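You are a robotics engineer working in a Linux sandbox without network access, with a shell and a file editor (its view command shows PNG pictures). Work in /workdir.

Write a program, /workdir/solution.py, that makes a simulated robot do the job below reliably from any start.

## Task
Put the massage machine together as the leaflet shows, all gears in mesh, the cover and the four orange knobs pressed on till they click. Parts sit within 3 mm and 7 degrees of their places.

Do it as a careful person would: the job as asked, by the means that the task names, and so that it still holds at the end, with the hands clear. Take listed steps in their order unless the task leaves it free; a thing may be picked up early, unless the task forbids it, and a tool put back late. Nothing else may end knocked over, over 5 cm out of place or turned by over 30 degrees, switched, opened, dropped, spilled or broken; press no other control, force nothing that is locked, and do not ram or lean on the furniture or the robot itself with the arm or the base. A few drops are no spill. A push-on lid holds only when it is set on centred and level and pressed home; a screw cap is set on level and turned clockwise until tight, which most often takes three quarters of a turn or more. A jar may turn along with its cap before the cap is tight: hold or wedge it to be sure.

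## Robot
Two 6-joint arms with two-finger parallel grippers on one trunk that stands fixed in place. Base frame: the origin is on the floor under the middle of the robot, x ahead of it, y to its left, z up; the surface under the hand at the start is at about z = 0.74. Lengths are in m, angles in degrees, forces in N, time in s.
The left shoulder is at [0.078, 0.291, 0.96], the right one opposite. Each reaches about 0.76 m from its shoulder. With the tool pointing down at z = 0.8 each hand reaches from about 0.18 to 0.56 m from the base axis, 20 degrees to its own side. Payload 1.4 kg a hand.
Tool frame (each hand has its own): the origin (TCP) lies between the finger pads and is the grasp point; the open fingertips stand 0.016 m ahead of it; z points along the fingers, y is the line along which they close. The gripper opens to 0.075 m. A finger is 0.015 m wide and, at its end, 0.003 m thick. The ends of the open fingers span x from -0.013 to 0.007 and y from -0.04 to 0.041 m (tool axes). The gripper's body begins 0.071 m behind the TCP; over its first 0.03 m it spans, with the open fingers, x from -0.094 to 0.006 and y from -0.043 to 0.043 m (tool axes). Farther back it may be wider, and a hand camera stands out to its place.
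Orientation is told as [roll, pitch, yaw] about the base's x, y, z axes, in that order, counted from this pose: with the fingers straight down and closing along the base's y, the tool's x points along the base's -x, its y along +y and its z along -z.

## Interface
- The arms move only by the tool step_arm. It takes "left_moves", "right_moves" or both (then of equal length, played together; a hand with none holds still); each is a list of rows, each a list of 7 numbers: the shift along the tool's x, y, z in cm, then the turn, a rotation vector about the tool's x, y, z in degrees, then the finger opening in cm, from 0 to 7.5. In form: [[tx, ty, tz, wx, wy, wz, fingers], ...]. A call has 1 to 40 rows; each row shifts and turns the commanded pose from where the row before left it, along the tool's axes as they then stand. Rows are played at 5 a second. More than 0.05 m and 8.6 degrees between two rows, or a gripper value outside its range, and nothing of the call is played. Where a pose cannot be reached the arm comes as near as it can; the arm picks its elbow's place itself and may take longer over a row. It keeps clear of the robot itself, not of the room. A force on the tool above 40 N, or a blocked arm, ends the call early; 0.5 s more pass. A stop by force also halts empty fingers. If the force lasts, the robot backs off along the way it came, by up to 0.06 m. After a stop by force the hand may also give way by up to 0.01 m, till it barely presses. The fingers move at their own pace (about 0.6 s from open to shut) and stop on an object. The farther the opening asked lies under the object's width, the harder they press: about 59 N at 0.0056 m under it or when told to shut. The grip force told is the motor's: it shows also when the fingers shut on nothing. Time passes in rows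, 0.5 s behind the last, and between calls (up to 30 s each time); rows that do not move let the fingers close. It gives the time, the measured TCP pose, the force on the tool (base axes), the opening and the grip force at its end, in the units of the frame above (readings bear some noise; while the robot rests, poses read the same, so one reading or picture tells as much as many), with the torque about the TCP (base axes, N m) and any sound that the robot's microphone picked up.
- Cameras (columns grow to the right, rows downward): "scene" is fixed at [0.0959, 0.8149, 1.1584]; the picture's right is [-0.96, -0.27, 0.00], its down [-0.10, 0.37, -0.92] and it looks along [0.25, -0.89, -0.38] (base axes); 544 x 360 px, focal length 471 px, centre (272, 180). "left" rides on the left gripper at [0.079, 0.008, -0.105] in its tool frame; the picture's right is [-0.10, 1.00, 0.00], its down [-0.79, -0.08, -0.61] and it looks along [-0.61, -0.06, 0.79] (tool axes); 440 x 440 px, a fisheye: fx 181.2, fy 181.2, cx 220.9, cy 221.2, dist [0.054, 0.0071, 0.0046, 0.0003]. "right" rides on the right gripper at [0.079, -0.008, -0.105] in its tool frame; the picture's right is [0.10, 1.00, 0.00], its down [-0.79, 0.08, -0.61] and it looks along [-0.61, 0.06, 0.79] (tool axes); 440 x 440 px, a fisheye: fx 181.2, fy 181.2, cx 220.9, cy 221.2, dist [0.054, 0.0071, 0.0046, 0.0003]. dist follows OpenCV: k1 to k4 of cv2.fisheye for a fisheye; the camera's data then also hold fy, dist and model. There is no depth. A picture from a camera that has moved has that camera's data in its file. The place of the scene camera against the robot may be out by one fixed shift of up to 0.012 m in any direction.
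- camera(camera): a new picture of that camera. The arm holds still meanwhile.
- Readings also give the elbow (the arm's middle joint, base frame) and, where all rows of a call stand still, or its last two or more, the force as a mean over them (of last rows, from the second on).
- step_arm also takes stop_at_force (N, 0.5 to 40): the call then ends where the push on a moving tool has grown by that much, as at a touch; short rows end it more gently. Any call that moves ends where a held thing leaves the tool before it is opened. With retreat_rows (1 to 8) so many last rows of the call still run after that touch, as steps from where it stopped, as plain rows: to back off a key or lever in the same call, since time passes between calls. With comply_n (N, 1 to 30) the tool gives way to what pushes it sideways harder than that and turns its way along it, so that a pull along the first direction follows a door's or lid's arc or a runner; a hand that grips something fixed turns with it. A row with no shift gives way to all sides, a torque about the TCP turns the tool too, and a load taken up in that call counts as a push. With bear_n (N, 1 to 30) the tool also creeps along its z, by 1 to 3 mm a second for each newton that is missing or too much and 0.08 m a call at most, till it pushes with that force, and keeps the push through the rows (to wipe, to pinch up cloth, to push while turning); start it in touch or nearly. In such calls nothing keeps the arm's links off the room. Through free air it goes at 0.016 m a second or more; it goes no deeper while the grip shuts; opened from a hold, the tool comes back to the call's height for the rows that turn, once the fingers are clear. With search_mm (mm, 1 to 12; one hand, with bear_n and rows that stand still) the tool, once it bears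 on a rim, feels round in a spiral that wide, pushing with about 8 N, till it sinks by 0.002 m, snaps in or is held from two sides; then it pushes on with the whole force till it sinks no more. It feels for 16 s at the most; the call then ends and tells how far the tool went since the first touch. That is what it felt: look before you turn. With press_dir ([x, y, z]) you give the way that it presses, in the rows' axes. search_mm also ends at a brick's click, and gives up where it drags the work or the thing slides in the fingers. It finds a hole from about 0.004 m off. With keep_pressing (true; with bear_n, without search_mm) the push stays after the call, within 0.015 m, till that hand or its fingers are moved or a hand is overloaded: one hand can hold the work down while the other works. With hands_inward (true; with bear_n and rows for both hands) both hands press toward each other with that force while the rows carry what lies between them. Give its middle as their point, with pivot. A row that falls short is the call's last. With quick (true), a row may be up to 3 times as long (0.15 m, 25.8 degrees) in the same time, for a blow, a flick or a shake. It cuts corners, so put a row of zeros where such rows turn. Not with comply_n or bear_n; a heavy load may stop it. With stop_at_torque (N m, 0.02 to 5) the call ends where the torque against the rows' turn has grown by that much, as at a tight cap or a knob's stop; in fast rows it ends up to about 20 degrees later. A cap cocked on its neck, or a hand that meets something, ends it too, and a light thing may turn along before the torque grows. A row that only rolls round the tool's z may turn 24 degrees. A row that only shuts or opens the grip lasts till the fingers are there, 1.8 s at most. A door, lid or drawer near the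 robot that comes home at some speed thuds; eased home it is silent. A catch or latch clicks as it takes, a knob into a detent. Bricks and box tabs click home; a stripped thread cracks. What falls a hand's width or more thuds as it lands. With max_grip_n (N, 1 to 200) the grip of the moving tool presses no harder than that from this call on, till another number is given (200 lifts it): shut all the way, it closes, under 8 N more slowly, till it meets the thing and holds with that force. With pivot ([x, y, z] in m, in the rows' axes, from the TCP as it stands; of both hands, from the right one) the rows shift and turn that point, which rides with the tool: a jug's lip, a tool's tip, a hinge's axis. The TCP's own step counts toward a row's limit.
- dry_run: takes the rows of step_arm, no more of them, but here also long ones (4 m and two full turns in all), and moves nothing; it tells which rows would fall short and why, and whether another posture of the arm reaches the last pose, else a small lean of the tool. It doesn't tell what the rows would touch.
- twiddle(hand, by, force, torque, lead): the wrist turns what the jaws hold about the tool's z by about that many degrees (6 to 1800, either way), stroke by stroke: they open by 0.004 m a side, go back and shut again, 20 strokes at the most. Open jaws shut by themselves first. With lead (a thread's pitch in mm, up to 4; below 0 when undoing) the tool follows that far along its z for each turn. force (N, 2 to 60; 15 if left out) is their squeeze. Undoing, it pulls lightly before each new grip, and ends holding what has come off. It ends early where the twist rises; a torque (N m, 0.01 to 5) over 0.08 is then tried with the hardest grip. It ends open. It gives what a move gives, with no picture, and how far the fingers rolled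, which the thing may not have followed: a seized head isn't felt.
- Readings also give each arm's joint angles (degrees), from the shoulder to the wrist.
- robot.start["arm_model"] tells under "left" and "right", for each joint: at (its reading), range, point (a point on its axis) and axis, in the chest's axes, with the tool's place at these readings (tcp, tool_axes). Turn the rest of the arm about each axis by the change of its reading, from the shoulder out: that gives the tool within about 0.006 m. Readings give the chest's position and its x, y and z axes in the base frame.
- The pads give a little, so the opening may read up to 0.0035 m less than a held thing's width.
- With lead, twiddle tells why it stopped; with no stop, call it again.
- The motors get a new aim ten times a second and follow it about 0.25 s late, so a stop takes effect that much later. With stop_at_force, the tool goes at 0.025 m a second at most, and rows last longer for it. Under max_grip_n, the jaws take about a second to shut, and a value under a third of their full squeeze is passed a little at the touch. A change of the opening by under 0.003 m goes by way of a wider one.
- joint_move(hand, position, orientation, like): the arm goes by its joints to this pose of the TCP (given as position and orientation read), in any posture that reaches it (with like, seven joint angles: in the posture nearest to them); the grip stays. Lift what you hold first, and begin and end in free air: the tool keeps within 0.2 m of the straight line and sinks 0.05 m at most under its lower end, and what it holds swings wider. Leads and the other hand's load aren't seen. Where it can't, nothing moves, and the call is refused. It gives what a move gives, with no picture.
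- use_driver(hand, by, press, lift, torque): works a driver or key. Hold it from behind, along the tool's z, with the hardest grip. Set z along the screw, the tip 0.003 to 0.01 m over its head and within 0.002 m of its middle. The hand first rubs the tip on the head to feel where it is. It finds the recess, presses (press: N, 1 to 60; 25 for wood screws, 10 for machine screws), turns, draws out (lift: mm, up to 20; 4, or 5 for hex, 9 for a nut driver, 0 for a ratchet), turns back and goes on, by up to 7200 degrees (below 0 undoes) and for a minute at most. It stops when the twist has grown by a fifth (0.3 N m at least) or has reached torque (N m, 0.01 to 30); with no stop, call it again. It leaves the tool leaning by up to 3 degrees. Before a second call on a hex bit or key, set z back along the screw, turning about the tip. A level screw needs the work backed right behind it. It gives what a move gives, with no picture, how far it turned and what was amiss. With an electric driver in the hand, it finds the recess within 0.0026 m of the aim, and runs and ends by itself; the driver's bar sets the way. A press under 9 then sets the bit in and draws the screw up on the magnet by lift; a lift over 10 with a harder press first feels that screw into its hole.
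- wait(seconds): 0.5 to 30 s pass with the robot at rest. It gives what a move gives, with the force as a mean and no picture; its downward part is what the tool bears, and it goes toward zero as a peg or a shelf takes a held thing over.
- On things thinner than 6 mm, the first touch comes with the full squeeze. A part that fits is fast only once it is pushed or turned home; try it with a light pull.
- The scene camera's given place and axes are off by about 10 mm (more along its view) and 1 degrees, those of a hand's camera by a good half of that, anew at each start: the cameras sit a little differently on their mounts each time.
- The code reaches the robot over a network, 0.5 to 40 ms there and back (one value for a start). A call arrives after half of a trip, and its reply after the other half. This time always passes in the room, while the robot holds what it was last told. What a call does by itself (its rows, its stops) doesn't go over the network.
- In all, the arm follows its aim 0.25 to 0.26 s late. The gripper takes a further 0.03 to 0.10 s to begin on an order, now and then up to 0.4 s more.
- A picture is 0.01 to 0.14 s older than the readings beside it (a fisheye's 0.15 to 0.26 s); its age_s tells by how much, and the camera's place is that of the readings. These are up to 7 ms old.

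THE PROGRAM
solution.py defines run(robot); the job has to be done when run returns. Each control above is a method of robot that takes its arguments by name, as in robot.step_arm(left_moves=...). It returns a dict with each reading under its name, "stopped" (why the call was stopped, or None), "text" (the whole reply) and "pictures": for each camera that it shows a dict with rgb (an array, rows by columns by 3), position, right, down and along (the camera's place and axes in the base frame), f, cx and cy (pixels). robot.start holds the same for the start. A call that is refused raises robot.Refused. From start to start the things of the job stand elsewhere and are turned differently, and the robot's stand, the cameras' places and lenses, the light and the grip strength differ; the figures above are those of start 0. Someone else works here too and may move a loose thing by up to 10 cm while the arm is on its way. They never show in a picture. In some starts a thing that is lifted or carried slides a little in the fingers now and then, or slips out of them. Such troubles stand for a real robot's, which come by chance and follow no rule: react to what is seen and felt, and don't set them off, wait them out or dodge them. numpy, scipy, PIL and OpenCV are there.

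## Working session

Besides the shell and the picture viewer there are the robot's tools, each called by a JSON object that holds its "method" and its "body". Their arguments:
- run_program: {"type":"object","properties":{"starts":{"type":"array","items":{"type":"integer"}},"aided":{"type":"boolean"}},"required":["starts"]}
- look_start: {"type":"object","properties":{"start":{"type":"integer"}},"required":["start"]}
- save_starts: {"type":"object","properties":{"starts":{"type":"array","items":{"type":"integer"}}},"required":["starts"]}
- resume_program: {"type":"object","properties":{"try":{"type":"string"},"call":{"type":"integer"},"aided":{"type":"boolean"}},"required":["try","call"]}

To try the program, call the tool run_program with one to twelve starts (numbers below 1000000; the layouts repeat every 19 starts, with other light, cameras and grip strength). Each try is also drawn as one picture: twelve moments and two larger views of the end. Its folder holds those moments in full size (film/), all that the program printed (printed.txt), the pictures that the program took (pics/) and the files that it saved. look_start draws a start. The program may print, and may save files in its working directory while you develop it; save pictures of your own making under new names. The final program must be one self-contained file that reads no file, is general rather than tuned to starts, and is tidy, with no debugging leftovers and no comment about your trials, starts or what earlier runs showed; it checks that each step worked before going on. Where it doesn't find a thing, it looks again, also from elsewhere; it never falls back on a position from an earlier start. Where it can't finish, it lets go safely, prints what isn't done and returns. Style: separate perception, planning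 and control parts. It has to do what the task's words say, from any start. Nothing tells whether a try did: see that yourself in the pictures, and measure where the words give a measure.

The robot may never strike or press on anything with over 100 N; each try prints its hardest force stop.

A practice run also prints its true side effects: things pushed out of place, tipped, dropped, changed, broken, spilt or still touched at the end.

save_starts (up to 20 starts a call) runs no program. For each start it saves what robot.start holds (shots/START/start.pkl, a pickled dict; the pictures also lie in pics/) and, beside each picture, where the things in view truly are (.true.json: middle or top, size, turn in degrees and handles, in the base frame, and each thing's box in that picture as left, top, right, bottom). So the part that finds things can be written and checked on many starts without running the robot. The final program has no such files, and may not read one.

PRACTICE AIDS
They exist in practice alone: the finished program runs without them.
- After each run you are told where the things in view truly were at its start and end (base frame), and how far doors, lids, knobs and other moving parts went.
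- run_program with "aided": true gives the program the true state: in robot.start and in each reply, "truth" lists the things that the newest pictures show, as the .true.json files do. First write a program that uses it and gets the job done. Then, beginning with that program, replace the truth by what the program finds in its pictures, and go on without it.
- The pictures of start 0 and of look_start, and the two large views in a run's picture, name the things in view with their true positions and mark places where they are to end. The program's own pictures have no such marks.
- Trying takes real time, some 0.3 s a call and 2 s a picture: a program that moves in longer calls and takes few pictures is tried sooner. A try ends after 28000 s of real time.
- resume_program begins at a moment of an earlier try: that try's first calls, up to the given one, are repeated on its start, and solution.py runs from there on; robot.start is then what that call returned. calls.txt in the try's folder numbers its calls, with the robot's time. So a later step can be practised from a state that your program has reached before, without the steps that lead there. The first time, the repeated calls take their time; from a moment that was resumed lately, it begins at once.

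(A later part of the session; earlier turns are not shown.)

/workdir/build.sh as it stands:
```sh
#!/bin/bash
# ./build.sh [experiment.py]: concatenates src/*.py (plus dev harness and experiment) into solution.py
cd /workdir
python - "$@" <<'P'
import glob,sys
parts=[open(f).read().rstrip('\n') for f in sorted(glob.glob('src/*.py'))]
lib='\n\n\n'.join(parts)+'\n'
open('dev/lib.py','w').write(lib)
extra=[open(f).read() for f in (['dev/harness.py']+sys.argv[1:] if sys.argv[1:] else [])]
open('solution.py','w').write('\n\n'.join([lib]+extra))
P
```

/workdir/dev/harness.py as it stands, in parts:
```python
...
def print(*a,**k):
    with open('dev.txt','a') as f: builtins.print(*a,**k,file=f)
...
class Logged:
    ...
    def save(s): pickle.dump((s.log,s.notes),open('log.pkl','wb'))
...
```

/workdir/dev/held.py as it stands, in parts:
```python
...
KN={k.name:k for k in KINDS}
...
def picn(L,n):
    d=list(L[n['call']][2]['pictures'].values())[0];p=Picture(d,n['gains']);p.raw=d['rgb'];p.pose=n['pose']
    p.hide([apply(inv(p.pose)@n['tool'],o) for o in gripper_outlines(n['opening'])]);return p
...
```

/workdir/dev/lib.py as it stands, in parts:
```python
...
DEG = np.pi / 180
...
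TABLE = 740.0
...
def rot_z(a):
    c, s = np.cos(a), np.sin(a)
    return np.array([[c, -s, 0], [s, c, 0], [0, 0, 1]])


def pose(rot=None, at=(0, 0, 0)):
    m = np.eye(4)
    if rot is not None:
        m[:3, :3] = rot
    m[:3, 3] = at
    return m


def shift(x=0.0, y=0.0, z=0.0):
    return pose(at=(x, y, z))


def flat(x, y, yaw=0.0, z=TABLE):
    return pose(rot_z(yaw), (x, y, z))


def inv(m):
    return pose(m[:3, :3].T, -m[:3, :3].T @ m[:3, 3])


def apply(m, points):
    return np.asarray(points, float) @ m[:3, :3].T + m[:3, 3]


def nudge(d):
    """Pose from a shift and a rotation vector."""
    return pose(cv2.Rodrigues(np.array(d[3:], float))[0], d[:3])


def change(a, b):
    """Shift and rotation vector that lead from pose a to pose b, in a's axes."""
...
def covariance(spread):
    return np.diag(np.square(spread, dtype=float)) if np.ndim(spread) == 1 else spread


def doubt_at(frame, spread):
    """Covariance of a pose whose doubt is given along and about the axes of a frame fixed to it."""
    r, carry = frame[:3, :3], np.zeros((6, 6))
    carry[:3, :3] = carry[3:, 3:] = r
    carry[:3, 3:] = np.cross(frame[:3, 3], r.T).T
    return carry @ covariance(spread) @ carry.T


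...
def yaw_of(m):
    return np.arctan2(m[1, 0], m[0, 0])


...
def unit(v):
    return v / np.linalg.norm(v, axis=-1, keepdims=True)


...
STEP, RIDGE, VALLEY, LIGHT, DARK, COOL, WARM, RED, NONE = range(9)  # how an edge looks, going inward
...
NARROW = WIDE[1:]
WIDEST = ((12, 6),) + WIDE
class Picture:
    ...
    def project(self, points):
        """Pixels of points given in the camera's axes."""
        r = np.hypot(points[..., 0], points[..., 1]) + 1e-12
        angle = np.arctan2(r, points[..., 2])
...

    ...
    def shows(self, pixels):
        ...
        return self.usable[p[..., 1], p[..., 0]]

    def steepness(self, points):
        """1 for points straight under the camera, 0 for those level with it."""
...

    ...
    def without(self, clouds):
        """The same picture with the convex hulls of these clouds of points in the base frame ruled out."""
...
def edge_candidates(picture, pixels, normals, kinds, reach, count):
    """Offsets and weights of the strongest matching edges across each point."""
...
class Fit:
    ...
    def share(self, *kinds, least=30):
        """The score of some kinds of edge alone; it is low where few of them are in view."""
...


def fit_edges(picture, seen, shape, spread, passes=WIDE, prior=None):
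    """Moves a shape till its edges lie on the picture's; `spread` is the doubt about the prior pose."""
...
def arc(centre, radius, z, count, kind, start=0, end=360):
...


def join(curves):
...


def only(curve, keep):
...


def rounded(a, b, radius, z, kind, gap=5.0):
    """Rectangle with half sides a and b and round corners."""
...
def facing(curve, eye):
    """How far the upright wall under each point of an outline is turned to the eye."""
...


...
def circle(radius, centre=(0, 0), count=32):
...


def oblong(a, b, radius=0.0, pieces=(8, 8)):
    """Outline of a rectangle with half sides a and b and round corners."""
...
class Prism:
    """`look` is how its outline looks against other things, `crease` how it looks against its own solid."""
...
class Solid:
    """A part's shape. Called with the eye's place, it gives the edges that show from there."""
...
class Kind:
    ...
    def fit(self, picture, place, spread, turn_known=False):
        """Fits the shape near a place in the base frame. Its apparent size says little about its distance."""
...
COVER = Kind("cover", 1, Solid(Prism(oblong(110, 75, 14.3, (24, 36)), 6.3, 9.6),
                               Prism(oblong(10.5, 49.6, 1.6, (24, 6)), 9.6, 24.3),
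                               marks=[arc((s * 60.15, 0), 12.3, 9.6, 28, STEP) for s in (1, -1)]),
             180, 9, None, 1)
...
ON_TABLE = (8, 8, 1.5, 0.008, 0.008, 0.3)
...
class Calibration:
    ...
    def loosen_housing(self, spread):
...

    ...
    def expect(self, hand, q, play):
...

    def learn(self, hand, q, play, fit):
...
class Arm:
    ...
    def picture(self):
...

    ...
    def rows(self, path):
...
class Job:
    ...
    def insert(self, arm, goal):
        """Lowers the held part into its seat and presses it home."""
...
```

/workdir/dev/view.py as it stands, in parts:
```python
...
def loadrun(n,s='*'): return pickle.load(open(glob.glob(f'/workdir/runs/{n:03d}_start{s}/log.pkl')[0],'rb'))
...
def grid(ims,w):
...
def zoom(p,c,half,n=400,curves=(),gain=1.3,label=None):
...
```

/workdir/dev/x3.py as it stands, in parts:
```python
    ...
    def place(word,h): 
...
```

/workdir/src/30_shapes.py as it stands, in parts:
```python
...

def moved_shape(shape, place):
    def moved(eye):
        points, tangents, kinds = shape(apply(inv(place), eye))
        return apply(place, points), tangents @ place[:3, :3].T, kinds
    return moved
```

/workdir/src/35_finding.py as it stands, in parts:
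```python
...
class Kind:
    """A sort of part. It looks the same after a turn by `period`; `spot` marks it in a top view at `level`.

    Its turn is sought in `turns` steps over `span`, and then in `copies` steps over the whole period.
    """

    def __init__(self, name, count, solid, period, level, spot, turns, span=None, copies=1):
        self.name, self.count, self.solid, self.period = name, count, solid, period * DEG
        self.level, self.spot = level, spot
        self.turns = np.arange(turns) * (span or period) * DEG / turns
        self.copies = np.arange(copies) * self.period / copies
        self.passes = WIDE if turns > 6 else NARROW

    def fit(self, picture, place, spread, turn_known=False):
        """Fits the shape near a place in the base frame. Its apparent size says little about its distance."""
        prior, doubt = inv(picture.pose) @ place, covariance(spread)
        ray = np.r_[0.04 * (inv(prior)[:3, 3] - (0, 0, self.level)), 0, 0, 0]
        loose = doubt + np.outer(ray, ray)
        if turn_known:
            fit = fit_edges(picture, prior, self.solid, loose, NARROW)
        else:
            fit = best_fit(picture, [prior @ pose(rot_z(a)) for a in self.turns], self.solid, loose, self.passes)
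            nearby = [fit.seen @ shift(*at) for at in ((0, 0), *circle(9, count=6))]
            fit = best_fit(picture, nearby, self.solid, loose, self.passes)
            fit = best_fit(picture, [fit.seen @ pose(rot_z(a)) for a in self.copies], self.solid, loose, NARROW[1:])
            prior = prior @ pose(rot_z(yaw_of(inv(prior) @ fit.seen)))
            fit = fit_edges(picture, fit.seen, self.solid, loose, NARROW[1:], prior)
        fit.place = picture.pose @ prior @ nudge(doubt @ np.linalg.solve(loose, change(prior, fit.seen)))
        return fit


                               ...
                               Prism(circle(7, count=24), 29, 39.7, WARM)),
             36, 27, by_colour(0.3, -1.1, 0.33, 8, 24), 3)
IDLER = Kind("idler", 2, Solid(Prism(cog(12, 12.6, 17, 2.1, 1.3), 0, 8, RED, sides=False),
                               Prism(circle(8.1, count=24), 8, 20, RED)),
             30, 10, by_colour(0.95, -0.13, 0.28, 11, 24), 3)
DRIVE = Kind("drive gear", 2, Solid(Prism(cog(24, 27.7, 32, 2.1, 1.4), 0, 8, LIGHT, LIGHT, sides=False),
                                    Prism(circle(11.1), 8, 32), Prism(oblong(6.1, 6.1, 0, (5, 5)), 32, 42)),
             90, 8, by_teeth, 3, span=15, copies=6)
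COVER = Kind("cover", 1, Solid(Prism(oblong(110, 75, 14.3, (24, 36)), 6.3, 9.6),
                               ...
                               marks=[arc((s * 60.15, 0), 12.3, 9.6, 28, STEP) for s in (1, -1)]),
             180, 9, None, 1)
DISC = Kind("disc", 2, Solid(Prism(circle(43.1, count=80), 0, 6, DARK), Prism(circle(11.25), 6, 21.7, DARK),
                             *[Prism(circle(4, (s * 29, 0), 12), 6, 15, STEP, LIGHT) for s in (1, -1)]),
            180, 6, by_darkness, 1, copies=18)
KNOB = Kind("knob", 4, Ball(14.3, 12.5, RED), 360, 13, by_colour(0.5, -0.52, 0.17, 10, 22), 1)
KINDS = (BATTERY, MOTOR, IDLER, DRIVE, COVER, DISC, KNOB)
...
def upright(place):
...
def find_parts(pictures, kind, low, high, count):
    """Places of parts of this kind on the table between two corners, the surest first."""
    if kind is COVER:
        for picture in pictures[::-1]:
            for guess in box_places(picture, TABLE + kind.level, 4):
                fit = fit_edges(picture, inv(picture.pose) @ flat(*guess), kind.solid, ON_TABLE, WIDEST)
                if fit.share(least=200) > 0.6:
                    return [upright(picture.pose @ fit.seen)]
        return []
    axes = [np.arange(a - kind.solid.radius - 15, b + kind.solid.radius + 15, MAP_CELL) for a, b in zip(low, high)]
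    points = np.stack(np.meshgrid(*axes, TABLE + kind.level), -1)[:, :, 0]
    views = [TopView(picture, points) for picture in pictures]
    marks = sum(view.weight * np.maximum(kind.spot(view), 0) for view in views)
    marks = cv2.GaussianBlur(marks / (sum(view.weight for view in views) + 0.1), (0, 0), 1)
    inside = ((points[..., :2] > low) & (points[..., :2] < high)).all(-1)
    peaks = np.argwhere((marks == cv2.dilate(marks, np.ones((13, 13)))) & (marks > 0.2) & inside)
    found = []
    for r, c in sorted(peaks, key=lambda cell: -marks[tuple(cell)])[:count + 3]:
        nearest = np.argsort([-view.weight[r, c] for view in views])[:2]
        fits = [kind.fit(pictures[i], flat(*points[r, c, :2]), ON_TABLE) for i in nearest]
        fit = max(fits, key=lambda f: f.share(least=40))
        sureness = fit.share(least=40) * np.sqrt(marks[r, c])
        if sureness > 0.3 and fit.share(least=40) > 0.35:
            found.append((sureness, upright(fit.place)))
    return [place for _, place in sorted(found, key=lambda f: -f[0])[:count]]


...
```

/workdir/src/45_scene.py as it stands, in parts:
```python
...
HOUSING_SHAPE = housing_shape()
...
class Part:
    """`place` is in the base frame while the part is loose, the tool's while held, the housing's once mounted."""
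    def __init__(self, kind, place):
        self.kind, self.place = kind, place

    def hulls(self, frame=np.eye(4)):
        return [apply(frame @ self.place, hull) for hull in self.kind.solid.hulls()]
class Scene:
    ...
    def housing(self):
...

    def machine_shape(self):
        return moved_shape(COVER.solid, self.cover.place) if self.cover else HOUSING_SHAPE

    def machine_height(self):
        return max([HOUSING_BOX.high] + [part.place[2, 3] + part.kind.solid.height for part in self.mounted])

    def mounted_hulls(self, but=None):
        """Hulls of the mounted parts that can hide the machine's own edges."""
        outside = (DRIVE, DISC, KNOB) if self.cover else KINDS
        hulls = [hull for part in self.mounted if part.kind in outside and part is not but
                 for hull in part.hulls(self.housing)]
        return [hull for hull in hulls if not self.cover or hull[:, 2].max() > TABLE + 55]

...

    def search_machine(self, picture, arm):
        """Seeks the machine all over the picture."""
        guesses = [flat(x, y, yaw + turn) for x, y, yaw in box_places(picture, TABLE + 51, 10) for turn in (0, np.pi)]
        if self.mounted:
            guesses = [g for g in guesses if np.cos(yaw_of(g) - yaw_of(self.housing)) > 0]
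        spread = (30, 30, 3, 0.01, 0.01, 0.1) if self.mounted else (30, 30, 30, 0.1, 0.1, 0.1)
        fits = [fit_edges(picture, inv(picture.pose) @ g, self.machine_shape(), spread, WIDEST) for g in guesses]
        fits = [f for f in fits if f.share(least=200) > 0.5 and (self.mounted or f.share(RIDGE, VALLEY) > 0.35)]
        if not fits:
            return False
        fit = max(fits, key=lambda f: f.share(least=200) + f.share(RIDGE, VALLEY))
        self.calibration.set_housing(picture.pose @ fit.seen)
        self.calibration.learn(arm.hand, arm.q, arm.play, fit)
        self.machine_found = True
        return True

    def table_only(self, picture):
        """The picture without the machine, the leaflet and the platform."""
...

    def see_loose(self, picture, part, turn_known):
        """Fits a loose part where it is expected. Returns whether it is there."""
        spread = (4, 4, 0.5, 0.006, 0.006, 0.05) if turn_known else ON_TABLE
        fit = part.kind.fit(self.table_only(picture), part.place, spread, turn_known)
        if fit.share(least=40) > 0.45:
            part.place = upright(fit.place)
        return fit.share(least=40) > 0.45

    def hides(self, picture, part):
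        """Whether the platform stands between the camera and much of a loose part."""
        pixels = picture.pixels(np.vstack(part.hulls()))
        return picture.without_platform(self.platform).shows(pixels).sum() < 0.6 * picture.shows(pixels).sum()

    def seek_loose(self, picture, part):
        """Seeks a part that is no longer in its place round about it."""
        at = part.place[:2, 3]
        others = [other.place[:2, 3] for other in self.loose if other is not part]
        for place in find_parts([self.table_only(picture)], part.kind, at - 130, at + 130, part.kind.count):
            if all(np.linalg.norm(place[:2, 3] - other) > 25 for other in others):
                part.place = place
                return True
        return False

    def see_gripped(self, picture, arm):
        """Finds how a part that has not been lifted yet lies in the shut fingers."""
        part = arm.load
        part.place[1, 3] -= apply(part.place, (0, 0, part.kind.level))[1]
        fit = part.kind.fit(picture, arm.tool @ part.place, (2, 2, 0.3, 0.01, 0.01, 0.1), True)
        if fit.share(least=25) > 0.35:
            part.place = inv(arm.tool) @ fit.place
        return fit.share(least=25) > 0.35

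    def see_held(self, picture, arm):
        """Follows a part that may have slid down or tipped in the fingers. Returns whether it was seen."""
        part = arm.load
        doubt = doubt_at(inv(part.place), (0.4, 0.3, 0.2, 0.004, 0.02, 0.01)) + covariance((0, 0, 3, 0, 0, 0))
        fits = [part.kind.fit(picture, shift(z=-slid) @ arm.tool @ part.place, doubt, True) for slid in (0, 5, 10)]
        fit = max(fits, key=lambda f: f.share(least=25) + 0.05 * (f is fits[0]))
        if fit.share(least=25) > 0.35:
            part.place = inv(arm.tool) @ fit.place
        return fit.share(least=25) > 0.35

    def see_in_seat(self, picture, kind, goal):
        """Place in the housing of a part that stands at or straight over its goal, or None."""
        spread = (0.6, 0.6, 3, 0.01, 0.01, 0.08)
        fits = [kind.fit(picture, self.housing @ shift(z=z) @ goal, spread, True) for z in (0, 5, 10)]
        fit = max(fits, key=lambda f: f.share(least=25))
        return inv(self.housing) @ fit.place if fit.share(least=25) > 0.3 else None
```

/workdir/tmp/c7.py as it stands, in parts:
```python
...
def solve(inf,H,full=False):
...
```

View /workdir/tmp/a.png

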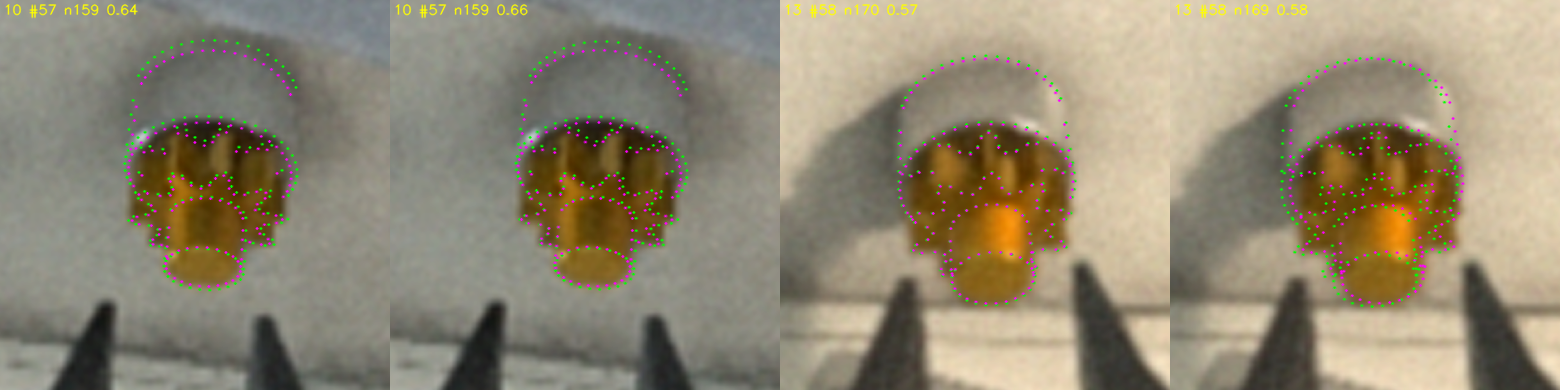

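```bash
cd /workdir; export OMP_NUM_THREADS=1 OPENBLAS_NUM_THREADS=1; cat > tmp/m5.py <<'E'
import sys;sys.path.insert(0,'dev')
from shw import *
import re
for s in (0,10,13,14):
    L,N=loadrun(18,s);NN={n['call']:n for n in N}
    lines=open(f'runs/018_start{s}/dev.txt').read().split('\n')
    ncov=0
    for i,l in enumerate(lines):
        m=re.match(r'#(\d+) t\d+ PICK (.*) (left|right) lean (-?\d+)',l)
        if not m: continue
        K=KN[m[2]];c0=int(m[1])
        if K is COVER:
            ncov+=1
            if ncov>1: continue
        cs=[c for c in sorted(NN) if c>=c0][:3];o=[]
        for c in cs:
            n=NN[c];p=picn(L,n)
            if n['load']: pl=n['tool']@n['load'][1]
            else:
                C=[pl for k,pl in n['loose'] if k==K.name]
                if not C: continue
                pl=min(C,key=lambda pl:np.linalg.norm(pl[:3,3]-NN[cs[1]]['tool'][:3,3]))
            f=K.fit(p,pl,ON_TABLE)
            pr=inv(p.pose)@f.place
            ray=np.r_[0.2*(inv(pr)[:3,3]-(0,0,K.level)),0,0,0]
            g=fit_edges(p,f.seen,K.solid,covariance((4,4,1,.008,.008,.1))+np.outer(ray,ray),NARROW[1:])
            W=p.pose@g.seen;e=W[:3,3]+(0,0,K.level)-p.pose[:3,3]
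            o.append(f"dz{W[2,3]-TABLE:5.1f} {100*(W[2,3]-TABLE)/e[2]:5.1f}% d{np.linalg.norm(e):4.0f} s{g.score:.2f} {'M' if n['seen'] else '-'}")
        print(s,K.name[:5].ljust(5),m[3][0],m[4].rjust(3),'el%4.0f'%(NN[cs[1]]['q'][2]/DEG),' | '.join(o))
E
python tmp/m5.py
```

```text
0 batte r   0 el -24 dz -0.4   0.2% d 191 s0.80 M | dz -1.4   1.0% d 164 s0.77 M | dz -0.9   0.8% d 149 s0.73 -
0 motor r   0 el -27 dz -6.9   3.5% d 216 s0.65 - | dz -5.6   3.7% d 173 s0.68 - | dz -5.1   3.9% d 158 s0.62 -
0 idler l   0 el -37 dz -1.9   1.2% d 187 s0.66 - | dz -3.9   2.9% d 163 s0.58 - | dz -2.9   2.5% d 149 s0.63 -
0 idler r  50 el -44 dz  0.0  -0.1% d 166 s0.64 - | dz -0.1   0.2% d 157 s0.58 - | dz  0.4  -2.0% d 145 s0.52 -
0 idler r   0 el -31 dz -5.7   3.3% d 191 s0.66 M | dz -2.7   1.9% d 166 s0.52 M | dz -4.3   3.3% d 155 s0.57 M
0 drive l   0 el   7 dz -4.3   2.2% d 213 s0.53 - | dz -3.6   2.6% d 166 s0.57 - | dz -2.9   2.4% d 152 s0.55 -
0 drive l  20 el -36 dz -3.3   2.0% d 201 s0.55 M | dz -1.9   1.8% d 163 s0.60 M | dz -0.2   0.2% d 147 s0.61 -
0 cover r   0 el  41 dz -0.2   0.1% d 193 s0.85 M | dz -0.2   0.2% d 164 s0.81 - | dz -0.0   0.0% d 152 s0.81 -
10 batte r   0 el -33 dz -2.7   1.5% d 200 s0.83 M | dz -2.8   2.1% d 160 s0.76 - | dz -3.8   3.0% d 154 s0.73 -
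10 motor r  30 el -28 dz -4.7   3.2% d 208 s0.58 M | dz -6.0   6.1% d 171 s0.66 - | dz-23.4   7.3% d 676 s0.60 M
10 motor r  30 el -37 dz -4.5   3.3% d 196 s0.60 M | dz -3.0   3.3% d 166 s0.56 M | dz -1.7   2.2% d 160 s0.53 M
10 idler r   0 el -25 dz -3.3   1.9% d 193 s0.65 M | dz -2.1   1.4% d 165 s0.68 M | dz -1.8   1.4% d 155 s0.64 M
10 idler l  10 el  14 dz -3.8   2.4% d 185 s0.66 - | dz -3.0   2.4% d 157 s0.65 - | dz -2.9   2.7% d 150 s0.70 -
10 drive l  20 el -35 dz -3.6   2.2% d 198 s0.59 - | dz -3.6   3.1% d 166 s0.58 - | dz -3.5   3.6% d 152 s0.57 -
10 drive r  30 el -24 dz -1.6   1.2% d 196 s0.60 - | dz -3.4   3.6% d 169 s0.55 - | dz -2.9   3.8% d 161 s0.55 -
10 cover r   0 el  41 dz -0.8   0.4% d 196 s0.79 - | dz -1.4   1.0% d 169 s0.75 - | dz -1.4   1.1% d 155 s0.78 -
13 batte r   0 el -23 dz -1.9   1.1% d 189 s0.89 - | dz -2.7   2.0% d 153 s0.84 - | dz -3.3   2.8% d 139 s0.69 -
13 motor l  20 el -24 dz -6.2   3.9% d 200 s0.61 - | dz -2.5   2.3% d 159 s0.58 - | dz -6.1   4.4% d 178 s0.66 -
13 motor l  10 el -54 dz -4.6   2.7% d 201 s0.63 M | dz -2.9   2.4% d 157 s0.68 - | dz -2.5   2.3% d 146 s0.60 -
13 idler r   0 el -35 dz -3.5   2.1% d 183 s0.66 M | dz -2.7   2.0% d 155 s0.58 M | dz -7.9   6.3% d 149 s0.53 M
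13 idler r  20 el -28 dz -3.6   2.6% d 180 s0.74 - | dz -3.3   3.2% d 155 s0.67 - | dz -2.2   2.4% d 143 s0.61 -
13 drive r   0 el -35 dz -5.7   2.9% d 211 s0.66 M | dz -3.6   2.6% d 162 s0.60 M | dz -2.5   2.0% d 146 s0.56 M
13 drive l  10 el -45 dz -1.7   1.0% d 205 s0.55 M | dz -2.5   1.9% d 162 s0.52 - | dz -1.5   1.3% d 146 s0.55 -
13 cover r   0 el  38 dz -1.1   0.7% d 186 s0.87 - | dz -0.9   0.7% d 156 s0.83 - | dz -0.8   0.6% d 142 s0.77 -
14 batte r  20 el -31 dz -2.2   1.4% d 197 s0.91 - | dz -2.1   1.8% d 172 s0.78 - | dz -2.6   2.6% d 159 s0.92 -
14 motor l  10 el -39 dz -5.7   3.2% d 206 s0.63 M | dz -4.6   3.6% d 162 s0.56 M | dz -4.7   4.2% d 153 s0.54 -
14 idler l  20 el -31 dz -3.6   2.8% d 175 s0.71 M | dz -7.8   7.4% d 167 s0.37 M | dz -4.8   3.2% d 193 s0.69 M
14 idler l  20 el -42 dz -3.5   2.6% d 179 s0.76 M | dz -1.9   1.9% d 156 s0.77 - | dz -0.2   0.2% d 143 s0.67 -
14 idler r  20 el -52 dz -2.9   2.0% d 196 s0.74 - | dz -2.5   2.2% d 171 s0.70 - | dz -2.9   2.8% d 163 s0.69 -
14 drive l  20 el -25 dz -4.5   2.8% d 203 s0.55 - | dz -3.9   3.6% d 163 s0.60 - | dz -3.1   3.5% d 152 s0.59 -
14 drive r  30 el -24 dz -3.3   2.1% d 209 s0.61 M | dz -5.1   5.1% d 177 s0.58 M | dz -3.1   3.8% d 166 s0.54 -
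14 cover r  10 el  28 dz -0.7   0.4% d 198 s0.71 - | dz -1.0   0.7% d 174 s0.64 - | dz -0.9   0.8% d 161 s0.60 -
14 disc  l   0 el  11 dz -3.0   1.8% d 186 s0.66 - | dz -2.4   1.7% d 162 s0.69 - | dz -2.5   2.1% d 147 s0.66 -
14 disc  l   0 el -16 dz -2.1   1.2% d 189 s0.77 - | dz -2.5   1.8% d 161 s0.67 - | dz -2.5   2.1% d 147 s0.72 -
14 knob  l   0 el  47 dz -2.5   1.5% d 182 s0.96 M | dz -2.1   1.6% d 151 s0.91 - | dz -1.2   1.1% d 136 s0.90 -
14 knob  l   0 el  31 dz -2.6   1.6% d 183 s0.97 - | dz -3.1   2.4% d 151 s0.90 - | dz -1.7   1.5% d 137 s0.88 -
14 knob  l  10 el  24 dz -2.3   1.6% d 179 s0.92 - | dz -2.5   2.2% d 151 s0.77 - | dz -1.5   1.5% d 140 s0.66 -
14 knob  l  10 el  40 dz -2.5   1.6% d 181 s0.92 - | dz -2.8   2.5% d 151 s0.78 - | dz -1.7   1.8% d 138 s0.56 -
```

```bash
cd /workdir; cp -r src src_v1; python - <<'E'
import re
def sub(f,a,b,n=1):
    s=open(f).read(); assert s.count(a)>=1,(f,a); open(f,'w').write(s.replace(a,b,n))
# --- shapes
sub('src/30_shapes.py','''def moved_shape(shape, place):
    def moved(eye):
        points, tangents, kinds = shape(apply(inv(place), eye))
        return apply(place, points), tangents @ place[:3, :3].T, kinds
    return moved''','''def closed_shape(discs):
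    """The housing with its cover on, and with discs at these places."""
    lid, foot = rounded(110, 75, 14.3, 53.3, COOL, 4), rounded(107.6, 72.85, 14.4, 0.4, COOL, 6.5)
    handle = Solid(Prism(oblong(10.5, 49.6, 1.6, (20, 4)), 53.3, 68))

    def shape(eye):
        edges = join([only(lid, facing(lid, eye) < -0.02), only(foot, facing(foot, eye) > 0.1), handle(eye)])
        for disc in discs:
            x, y, z = disc[:3, 3]
            for level in (z, z + 6):
                passed = edges[0] + np.maximum(level - edges[0][:, 2:], 0) / (eye[2] - edges[0][:, 2:]) * (eye - edges[0])
                edges = only(edges, np.hypot(passed[:, 0] - x, passed[:, 1] - y) > 45)
        for disc in discs:
            top, low = (arc(disc[:2, 3], 42.6, disc[2, 3] + z, 56, DARK) for z in (6, 0))
            edges = join([edges, only(top, facing(top, eye) < 0), only(low, facing(low, eye) > 0.05)])
        return edges
    return shape''')
# --- finding
sub('src/35_finding.py','''    Its turn is sought in `turns` steps over `span`, and then in `copies` steps over the whole period.
    """

    def __init__(self, name, count, solid, period, level, spot, turns, span=None, copies=1):
        self.name, self.count, self.solid, self.period = name, count, solid, period * DEG
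        self.level, self.spot = level, spot''','''    Its turn is sought in `turns` steps over `span`, and then in `copies` steps over the whole period.
    Against the table it looks smaller than its solid by the share `shrink`.
    """

    def __init__(self, name, count, solid, period, level, spot, shrink, turns, span=None, copies=1):
        self.name, self.count, self.solid, self.period = name, count, solid, period * DEG
        self.level, self.spot, self.shrink = level, spot, shrink''')
sub('src/35_finding.py','''    def fit(self, picture, place, spread, turn_known=False):
        """Fits the shape near a place in the base frame. Its apparent size says little about its distance."""
        prior, doubt = inv(picture.pose) @ place, covariance(spread)
        ray = np.r_[0.04 * (inv(prior)[:3, 3] - (0, 0, self.level)), 0, 0, 0]
        loose = doubt + np.outer(ray, ray)
        if turn_known:
            fit = fit_edges(picture, prior, self.solid, loose, NARROW)
        else:''','''    def fit(self, picture, place, spread, turn_known=False, size_doubt=0.04):
        """Fits the shape near a place in the base frame; `size_doubt` tells how well its size gives its distance."""
        ray = np.r_[apply(inv(place), picture.pose[:3, 3]) - (0, 0, self.level), 0, 0, 0]
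        prior, doubt = inv(picture.pose) @ place @ nudge(-self.shrink * ray), covariance(spread)
        loose = doubt + np.outer(ray, ray) * size_doubt ** 2
        if turn_known:
            fit = fit_edges(picture, prior, self.solid, loose, NARROW)
        else:''')
sub('src/35_finding.py','''            prior = prior @ pose(rot_z(yaw_of(inv(prior) @ fit.seen)))
            fit = fit_edges(picture, fit.seen, self.solid, loose, NARROW[1:], prior)
        fit.place = picture.pose @ prior @ nudge(doubt @ np.linalg.solve(loose, change(prior, fit.seen)))
        return fit''','''            turn = pose(rot_z(yaw_of(inv(prior) @ fit.seen)))
            return self._refit(picture, place @ turn, fit.seen, spread, size_doubt)
        fit.place = place @ nudge(doubt @ np.linalg.solve(loose, change(prior, fit.seen)))
        return fit''')
E
sed -n 50,85p src/35_finding.py
```

```text
class Kind:
    """A sort of part. It looks the same after a turn by `period`; `spot` marks it in a top view at `level`.

    Its turn is sought in `turns` steps over `span`, and then in `copies` steps over the whole period.
    Against the table it looks smaller than its solid by the share `shrink`.
    """

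    def __init__(self, name, count, solid, period, level, spot, shrink, turns, span=None, copies=1):
        self.name, self.count, self.solid, self.period = name, count, solid, period * DEG
        self.level, self.spot, self.shrink = level, spot, shrink
        self.turns = np.arange(turns) * (span or period) * DEG / turns
        self.copies = np.arange(copies) * self.period / copies
        self.passes = WIDE if turns > 6 else NARROW

    def fit(self, picture, place, spread, turn_known=False, size_doubt=0.04):
        """Fits the shape near a place in the base frame; `size_doubt` tells how well its size gives its distance."""
        ray = np.r_[apply(inv(place), picture.pose[:3, 3]) - (0, 0, self.level), 0, 0, 0]
        prior, doubt = inv(picture.pose) @ place @ nudge(-self.shrink * ray), covariance(spread)
        loose = doubt + np.outer(ray, ray) * size_doubt ** 2
        if turn_known:
            fit = fit_edges(picture, prior, self.solid, loose, NARROW)
        else:
            fit = best_fit(picture, [prior @ pose(rot_z(a)) for a in self.turns], self.solid, loose, self.passes)
            nearby = [fit.seen @ shift(*at) for at in ((0, 0), *circle(9, count=6))]
            fit = best_fit(picture, nearby, self.solid, loose, self.passes)
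            fit = best_fit(picture, [fit.seen @ pose(rot_z(a)) for a in self.copies], self.solid, loose, NARROW[1:])
            turn = pose(rot_z(yaw_of(inv(prior) @ fit.seen)))
            return self._refit(picture, place @ turn, fit.seen, spread, size_doubt)
        fit.place = place @ nudge(doubt @ np.linalg.solve(loose, change(prior, fit.seen)))
        return fit


BATTERY = Kind("battery", 1, Solid(Prism(oblong(25.6, 10.6, 0, (10, 22)), 0.3, 33.6, COOL)),
               180, 20, by_colour(-0.44, 0.5, 0.2, 28, 44, 2), 12)
MOTOR = Kind("motor", 1, Solid(Prism(circle(16, count=48), 0, 18.5),
```

```bash
cd /workdir
cat > tmp/ed.py <<'E'
def sub(f,a,b,n=1):
    f='/workdir/src/'+f if not f.startswith(('/','dev')) else f
    s=open(f).read(); assert s.count(a)>=1,(f,a); open(f,'w').write(s.replace(a,b) if n==0 else s.replace(a,b,n))
def between(f,a,b,new):
    "replaces from the start of a up to (not including) b"
    f='/workdir/src/'+f if not f.startswith(('/','dev')) else f
    s=open(f).read(); i=s.index(a); j=s.index(b,i+1) if b else len(s); open(f,'w').write(s[:i]+new+s[j:])
E
python - <<'E'
import sys;sys.path.insert(0,'tmp')
from ed import *
between('35_finding.py','    def fit(self, picture, place, spread, turn_known','BATTERY = Kind','''    def fit(self, picture, place, spread, size_doubt=0.04, passes=NARROW):
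        """Fits the shape near a place in the base frame; `size_doubt` tells how well its size gives its distance."""
        ray = np.r_[apply(inv(place), picture.pose[:3, 3]) - (0, 0, self.level), 0, 0, 0]
        prior, doubt = inv(picture.pose) @ place @ nudge(-self.shrink * ray), covariance(spread)
        loose = doubt + np.outer(ray, ray) * size_doubt ** 2
        fit = fit_edges(picture, prior, self.solid, loose, passes)
        fit.place = place @ nudge(doubt @ np.linalg.solve(loose, change(prior, fit.seen)))
        return fit

    def seek(self, picture, place):
        """Fits the shape in any turn, near a place on the table."""
        for moves, passes in (([pose(rot_z(a)) for a in self.turns], self.passes),
                              ([shift(*at) for at in ((0, 0), *circle(9, count=6))], self.passes),
                              ([pose(rot_z(a)) for a in self.copies], NARROW)):
            fits = [self.fit(picture, upright(place) @ move, ON_TABLE, passes=passes) for move in moves]
            fit = max(fits, key=lambda f: f.score)
            place = fit.place
        return fit


''')
f='35_finding.py'
sub(f,'28, 44, 2), 12)','28, 44, 2), 0.016, 12)')
sub(f,'0.33, 8, 24), 3)','0.33, 8, 24), 0.032, 3)')
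sub(f,'0.28, 11, 24), 3)','0.28, 11, 24), 0.023, 3)')
sub(f,'by_teeth, 3, span','by_teeth, 0.025, 3, span')
sub(f,'180, 9, None, 1)','180, 9, None, 0.006, 1)')
sub(f,'by_darkness, 1, copies','by_darkness, 0.017, 1, copies')
sub(f,'0.17, 10, 22), 1)','0.17, 10, 22), 0.018, 1)')
sub(f,'kind.fit(pictures[i], flat(*points[r, c, :2]), ON_TABLE)','kind.seek(pictures[i], flat(*points[r, c, :2]))')

f='45_scene.py'
sub(f,'''        self.kind, self.place = kind, place
''','''        self.kind, self.place = kind, place
        self.sure = True  # whether it has been seen since it was gripped
''')
between(f,'    def machine_shape(self)','    def machine_height','''    def machine_shape(self):
        return closed_shape([part.place for part in self.mounted if part.kind is DISC]) if self.cover else HOUSING_SHAPE

''')
between(f,'    def mounted_hulls(self','    def search_machine','''    def mounted_hulls(self, kinds=KINDS):
        return [hull for part in self.mounted if part.kind in kinds for hull in part.hulls(self.housing)]

    def foreseen(self, seats, kept):
        """The scene as it will be when these seats are filled, with loose parts of one kind kept."""
        future, kinds = copy.copy(self), {seat.kind for seat in seats} - {kept}
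        future.mounted = self.mounted + [Part(seat.kind, seat.drawn) for seat in seats]
        future.loose = [part for part in self.loose if part.kind not in kinds]
        return future

    def track_machine(self, picture, arm):
        """Fits the machine near where it is expected, and learns from it where the hand truly is.

        Returns whether enough of it was seen to be sure of its place.
        """
        seen, doubt = self.calibration.expect(arm.hand, arm.q, arm.play)
        if not self.machine_found or picture.steepness(self.housing[:3, 3]) < 0.45:
            return False
        clear = picture.without(self.mounted_hulls([KNOB] if self.cover else KINDS))
        fit = fit_edges(clear, seen, self.machine_shape(), 4 * doubt, WIDEST)
        miss = change(seen, fit.seen)
        moved = miss @ np.linalg.solve(doubt + np.linalg.pinv(fit.info), miss) > 30
        sure = fit.share(COOL, DARK, least=90) > 0.55
        if sure and moved:
            self.calibration.loosen_housing((5, 5, 0.03))
        if sure or (fit.share(COOL, DARK, least=40) > 0.55 and not moved):
            self.calibration.learn(arm.hand, arm.q, arm.play, fit)
        return sure

''')
sub(f,'''        fits = [f for f in fits if f.share(least=200) > 0.5 and (self.mounted or f.share(RIDGE, VALLEY) > 0.35)]
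        if not fits:
            return False
        fit = max(fits, key=lambda f: f.share(least=200) + f.share(RIDGE, VALLEY))''','''        fits = [f for f in fits if f.share(COOL, DARK, least=140) > 0.55
                and (self.mounted or f.share(RIDGE, VALLEY) > 0.35)]
        if not fits:
            return False
        fit = max(fits, key=lambda f: f.share(COOL, DARK, least=140) + f.share(RIDGE, VALLEY))''')
between(f,'    def see_loose(self','    def seek_loose','''    def see_loose(self, picture, part, turn_known):
        """Fits a loose part where it is expected. Returns whether it is there."""
        picture, kind, place = self.table_only(picture), part.kind, upright(part.place)
        if turn_known:
            fits = [kind.fit(picture, place @ shift(*at), (4, 4, 1, 0.006, 0.006, 0.05))
                    for at in ((0, 0), *circle(5, count=4))]
            fit = max(fits, key=lambda f: f.share(least=40))
        else:
            fit = kind.seek(picture, place)
        if fit.share(least=40) < 0.45:
            return False
        place = kind.fit(picture, upright(fit.place), (6, 6, 1.3, 0.004, 0.004, 0.05), 0.012).place
        part.place = upright(place) @ shift(z=place[2, 3] - TABLE)
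        return True

    def hides(self, picture, part):
        """Whether the platform or the machine covers much of a loose part."""
        pixels = picture.pixels(np.vstack(part.hulls()))
        return self.table_only(picture).shows(pixels).sum() < 0.6 * picture.shows(pixels).sum()

''')
between(f,'    def see_gripped(self',None,'''    def see_gripped(self, picture, arm):
        """Finds how a part that has not been lifted yet lies in the shut fingers."""
        part = arm.load
        part.place[1, 3] -= apply(part.place, (0, 0, part.kind.level))[1]
        fit = part.kind.fit(picture, arm.tool @ part.place, (2, 2, 0.7, 0.01, 0.01, 0.1), 0.02)
        part.sure = fit.share(least=25) > 0.35 and not self.hides(picture, Part(part.kind, fit.place))
        if part.sure:
            part.place = inv(arm.tool) @ fit.place
        return part.sure

    def see_held(self, picture, arm):
        """Follows a part that may have slid down or tipped in the fingers. Returns whether it was seen."""
        part = arm.load
        doubt = doubt_at(inv(part.place), (0.4, 0.3, 0.2, 0.004, 0.02, 0.01)) + covariance((0, 0, 3, 0, 0, 0))
        if not part.sure:
            doubt += covariance((2, 2, 0, 0, 0, 0.1))
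        fits = [part.kind.fit(picture, shift(z=-slid) @ arm.tool @ part.place, doubt, 0.04 if part.sure else 0.015)
                for slid in (0, 5, 10)]
        fit = max(fits, key=lambda f: f.share(least=25) + 0.05 * (f is fits[0]))
        if fit.share(least=25) > 0.35:
            part.place, part.sure = inv(arm.tool) @ fit.place, True
        return fit.share(least=25) > 0.35

    def see_in_seat(self, picture, kind, goal):
        """Place in the housing of a part that stands at or straight over its goal, or None."""
        fits = [kind.fit(picture, self.housing @ shift(z=z) @ goal, (0.6, 0.6, 3, 0.01, 0.01, 0.08)) for z in (0, 5, 10)]
        fit = max(fits, key=lambda f: f.share(least=25))
        return inv(self.housing) @ fit.place if fit.share(least=25) > 0.3 else None
''')
E
./build.sh dev/none.py; export OMP_NUM_THREADS=1 OPENBLAS_NUM_THREADS=1; cat > tmp/m6.py <<'E'
import sys;sys.path.insert(0,'dev')
from shw import *
rng=np.random.default_rng(0)
for s in (14,13):
  L,N=loadrun(18,s)
  for n in N:
    if n['call']<(100 if s==14 else 30) or (s==13 and n['call']>290): continue
    p=picn(L,n)
    if p.steepness(n['housing'][:3,3])<.45 or not n['load']: continue
    sc=Scene();sc.calibration.state[72:]=n['housing'][0,3],n['housing'][1,3],yaw_of(n['housing'])
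    sc.mounted=[Part(KN[k],pl) for k,pl in n['mounted']]
    if n['load']: p=p.without(Part(KN[n['load'][0]],n['load'][1]).hulls(n['tool']))
    p=p.without(sc.mounted_hulls([KNOB] if sc.cover else KINDS));sh=sc.machine_shape()
    seen=inv(p.pose)@n['housing'];sp=(3,3,2,.008,.008,.012)
    f=fit_edges(p,seen,sh,sp,WIDEST)
    bad=[]
    for d in ((25,0),(-25,0),(0,25),(0,-25),(60,0),(0,-60)):
        g=fit_edges(p,seen@shift(*d),sh,sp,WIDEST);bad.append(g.share(COOL,DARK,least=90) if np.abs(change(seen,g.seen)[:2]).max()>6 else 0)
    print(s,n['call'],n['load'][0][:5],'n',np.isin(f.kinds,(COOL,DARK)).sum(),'%.2f %.2f'%(f.share(COOL,DARK,least=90),f.share(COOL,DARK,least=40)),'bad %.2f'%max(bad),change(seen,f.seen)[:3].round(1) if sc.cover else '')
E
python tmp/m6.py | pr -2 -t -w 160
```

```text
14 123 idler n 136 0.47 0.47 bad 0.36						14 447 knob n 175 0.55 0.55 bad 0.27 [-0.3 -0.6 -1. ]
14 126 idler n 247 0.54 0.54 bad 0.32						14 450 knob n 181 0.53 0.53 bad 0.29 [-0.1 -0.6 -0.7]
14 128 idler n 229 0.53 0.53 bad 0.32						14 458 knob n 163 0.42 0.42 bad 0.28 [-0.2  0.1 -0.8]
14 133 idler n 226 0.52 0.52 bad 0.30						14 462 knob n 184 0.52 0.52 bad 0.31 [-0.1 -0.5 -0.8]
14 157 idler n 229 0.66 0.66 bad 0.36						14 472 knob n 164 0.42 0.42 bad 0.29 [-0.1  0.3 -0.6]
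14 159 idler n 228 0.63 0.63 bad 0.35						14 476 knob n 183 0.54 0.54 bad 0.31 [-0.3 -0.4 -1.1]
14 165 idler n 217 0.64 0.64 bad 0.36						14 482 knob n 170 0.41 0.41 bad 0.29 [ 0.1 -0.1 -0.3]
14 217 drive n 27 0.10 0.23 bad 0.05						14 486 knob n 182 0.49 0.49 bad 0.28 [ 0.1 -0.7 -0.6]
14 220 drive n 231 0.65 0.65 bad 0.40						14 493 knob n 164 0.42 0.42 bad 0.31 [-0.2  0.3 -0.8]
14 222 drive n 221 0.61 0.61 bad 0.35						14 506 knob n 98 0.46 0.46 bad 0.34 [-0.4  1.8	0.6]
14 227 drive n 223 0.56 0.56 bad 0.40						14 509 knob n 206 0.61 0.61 bad 0.31 [ 0.2 -0.4 -0.6]
14 240 drive n 88 0.74 0.76 bad 0.56						14 512 knob n 184 0.57 0.57 bad 0.31 [ 0.  -0.2 -0.9]
14 243 drive n 186 0.56 0.56 bad 0.41						14 520 knob n 171 0.54 0.54 bad 0.31 [-0.  -0.3 -0.9]
14 246 drive n 195 0.58 0.58 bad 0.42						13 41 batte n 198 0.68 0.68 bad 0.43
14 251 drive n 175 0.58 0.58 bad 0.46						13 44 batte n 154 0.67 0.67 bad 0.42
14 265 cover n 77 0.57 0.66 bad 0.44						13 49 batte n 141 0.65 0.65 bad 0.37
14 267 cover n 82 0.61 0.67 bad 0.45						13 107 motor n 57 0.26 0.41 bad 0.22
14 312 cover n 0 0.00 0.00 bad 0.01						13 110 motor n 265 0.11 0.11 bad 0.30
14 315 cover n 79 0.64 0.73 bad 0.52						13 112 motor n 264 0.57 0.57 bad 0.36
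14 317 cover n 90 0.74 0.74 bad 0.53						13 115 motor n 250 0.49 0.49 bad 0.36
14 319 cover n 98 0.74 0.74 bad 0.50						13 120 motor n 245 0.55 0.55 bad 0.35
14 321 cover n 110 0.71 0.71 bad 0.47						13 124 motor n 246 0.48 0.48 bad 0.36
14 323 cover n 75 0.60 0.72 bad 0.46						13 130 motor n 220 0.48 0.48 bad 0.31
14 326 cover n 64 0.49 0.69 bad 0.39						13 143 idler n 126 0.64 0.64 bad 0.44
14 333 cover n 30 0.13 0.30 bad 0.16						13 146 idler n 240 0.64 0.64 bad 0.40
14 349 disc n 120 0.68 0.68 bad 0.54 [-0.2 -0.2	 0.2]				13 148 idler n 238 0.62 0.62 bad 0.42
14 351 disc n 125 0.67 0.67 bad 0.53 [ 0.1 -0.2 -0.3]				13 153 idler n 222 0.63 0.63 bad 0.39
14 354 disc n 119 0.69 0.69 bad 0.60 [-0.  -0.5 -0.1]				13 168 idler n 211 0.73 0.73 bad 0.44
14 366 disc n 17 0.12 0.28 bad 0.10 [1.4 0.1 0.1]				13 170 idler n 207 0.74 0.74 bad 0.48
14 369 disc n 155 0.69 0.69 bad 0.33 [ 0.  -0.4 -0.6]				13 178 idler n 201 0.79 0.79 bad 0.48
14 371 disc n 164 0.68 0.68 bad 0.34 [-0.1 -0.5 -0.4]				13 189 drive n 198 0.66 0.66 bad 0.55
14 376 disc n 156 0.68 0.68 bad 0.38 [-0.1 -0.5 -0.5]				13 192 drive n 205 0.60 0.60 bad 0.36
14 387 knob n 101 0.25 0.25 bad 0.23 [1.9 1.4 0.2]				13 194 drive n 196 0.61 0.61 bad 0.37
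14 390 knob n 146 0.62 0.62 bad 0.34 [-1.  -0.6	 0.2]				13 202 drive n 209 0.63 0.63 bad 0.46
14 392 knob n 161 0.60 0.60 bad 0.38 [-0.2 -0.	-0.3]				13 214 drive n 110 0.56 0.56 bad 0.41
14 395 knob n 141 0.63 0.63 bad 0.34 [-0.3 -0.2 -1. ]				13 217 drive n 201 0.45 0.45 bad 0.48
14 402 knob n 127 0.60 0.60 bad 0.31 [0.1 0.  0.2]				13 219 drive n 196 0.62 0.62 bad 0.41
14 416 knob n 137 0.65 0.65 bad 0.35 [-0.9 -1.	-0.3]				13 222 drive n 195 0.60 0.60 bad 0.41
14 418 knob n 153 0.68 0.68 bad 0.37 [-1. -1.  0.]				13 226 drive n 177 0.60 0.60 bad 0.44
14 420 knob n 157 0.72 0.72 bad 0.41 [-1.1 -1.8 -0.3]				13 241 cover n 0 0.00 0.00 bad 0.06
14 422 knob n 162 0.72 0.72 bad 0.40 [-1.4  0.1 -0.1]				13 243 cover n 0 0.00 0.00 bad 0.08
14 425 knob n 110 0.68 0.68 bad 0.36 [-0.4  0.2	 0.5]				13 245 cover n 0 0.00 0.00 bad 0.07
14 433 knob n 100 0.55 0.55 bad 0.33 [-0.7  0.	 0.9]				13 247 cover n 0 0.00 0.00 bad 0.08
14 444 knob n 65 0.32 0.45 bad 0.34 [0.4 0.4 0.2]				13 250 cover n 0 0.00 0.00 bad 0.00
```

```bash
cd /workdir; export OMP_NUM_THREADS=1 OPENBLAS_NUM_THREADS=1; cat > dev/mach.py <<'E'
from shw import *
def setup(L,n):
    p=picn(L,n)
    sc=Scene();sc.calibration.state[72:]=n['housing'][0,3],n['housing'][1,3],yaw_of(n['housing'])
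    sc.mounted=[Part(KN[k],pl) for k,pl in n['mounted']]
    if n['load']: p=p.without(Part(KN[n['load'][0]],n['load'][1]).hulls(n['tool']))
    p=p.without(sc.mounted_hulls([KNOB] if sc.cover else KINDS))
    return p,sc,sc.machine_shape(),inv(p.pose)@n['housing']
def marks(p,sh,seen):
    P,T,K=sh(inv(seen)[:3,3]);px=p.project(apply(seen,P));k=p.shows(px);P,T,K,px=P[k],T[k],K[k],px[k]
    if len(P)<2: return P,K,np.zeros(len(P))
    nr=unit(p.project(apply(seen,P+.1*T))-px)[:,::-1]*(1,-1)
    o,w=edge_candidates(p,px,nr,K,2,3);return apply(seen,P),K,(w*np.exp(-.5*(o/.6)**2)).max(1)
def draw(run,s,c,half=190,size=520):
    L,N=loadrun(run,s);n=[n for n in N if n['call']==c][0];p,sc,sh,seen=setup(L,n)
    f=fit_edges(p,seen,sh,(3,3,2,.008,.008,.012),WIDEST);X,K,w=marks(p,sh,f.seen)
    return zoom(p,(220,190),half,size,[X[w>.5],X[w<.2],X[(w>=.2)&(w<=.5)]],label=f'{s} #{c} {f.score:.2f}',gain=1.2)
E
python - <<'E'
import sys;sys.path.insert(0,'dev')
from mach import *
save(grid([draw(18,*a) for a in ((14,458),(14,133),(14,354),(13,217),(13,130),(13,243))],3))
E
```

```text
(no output)
```

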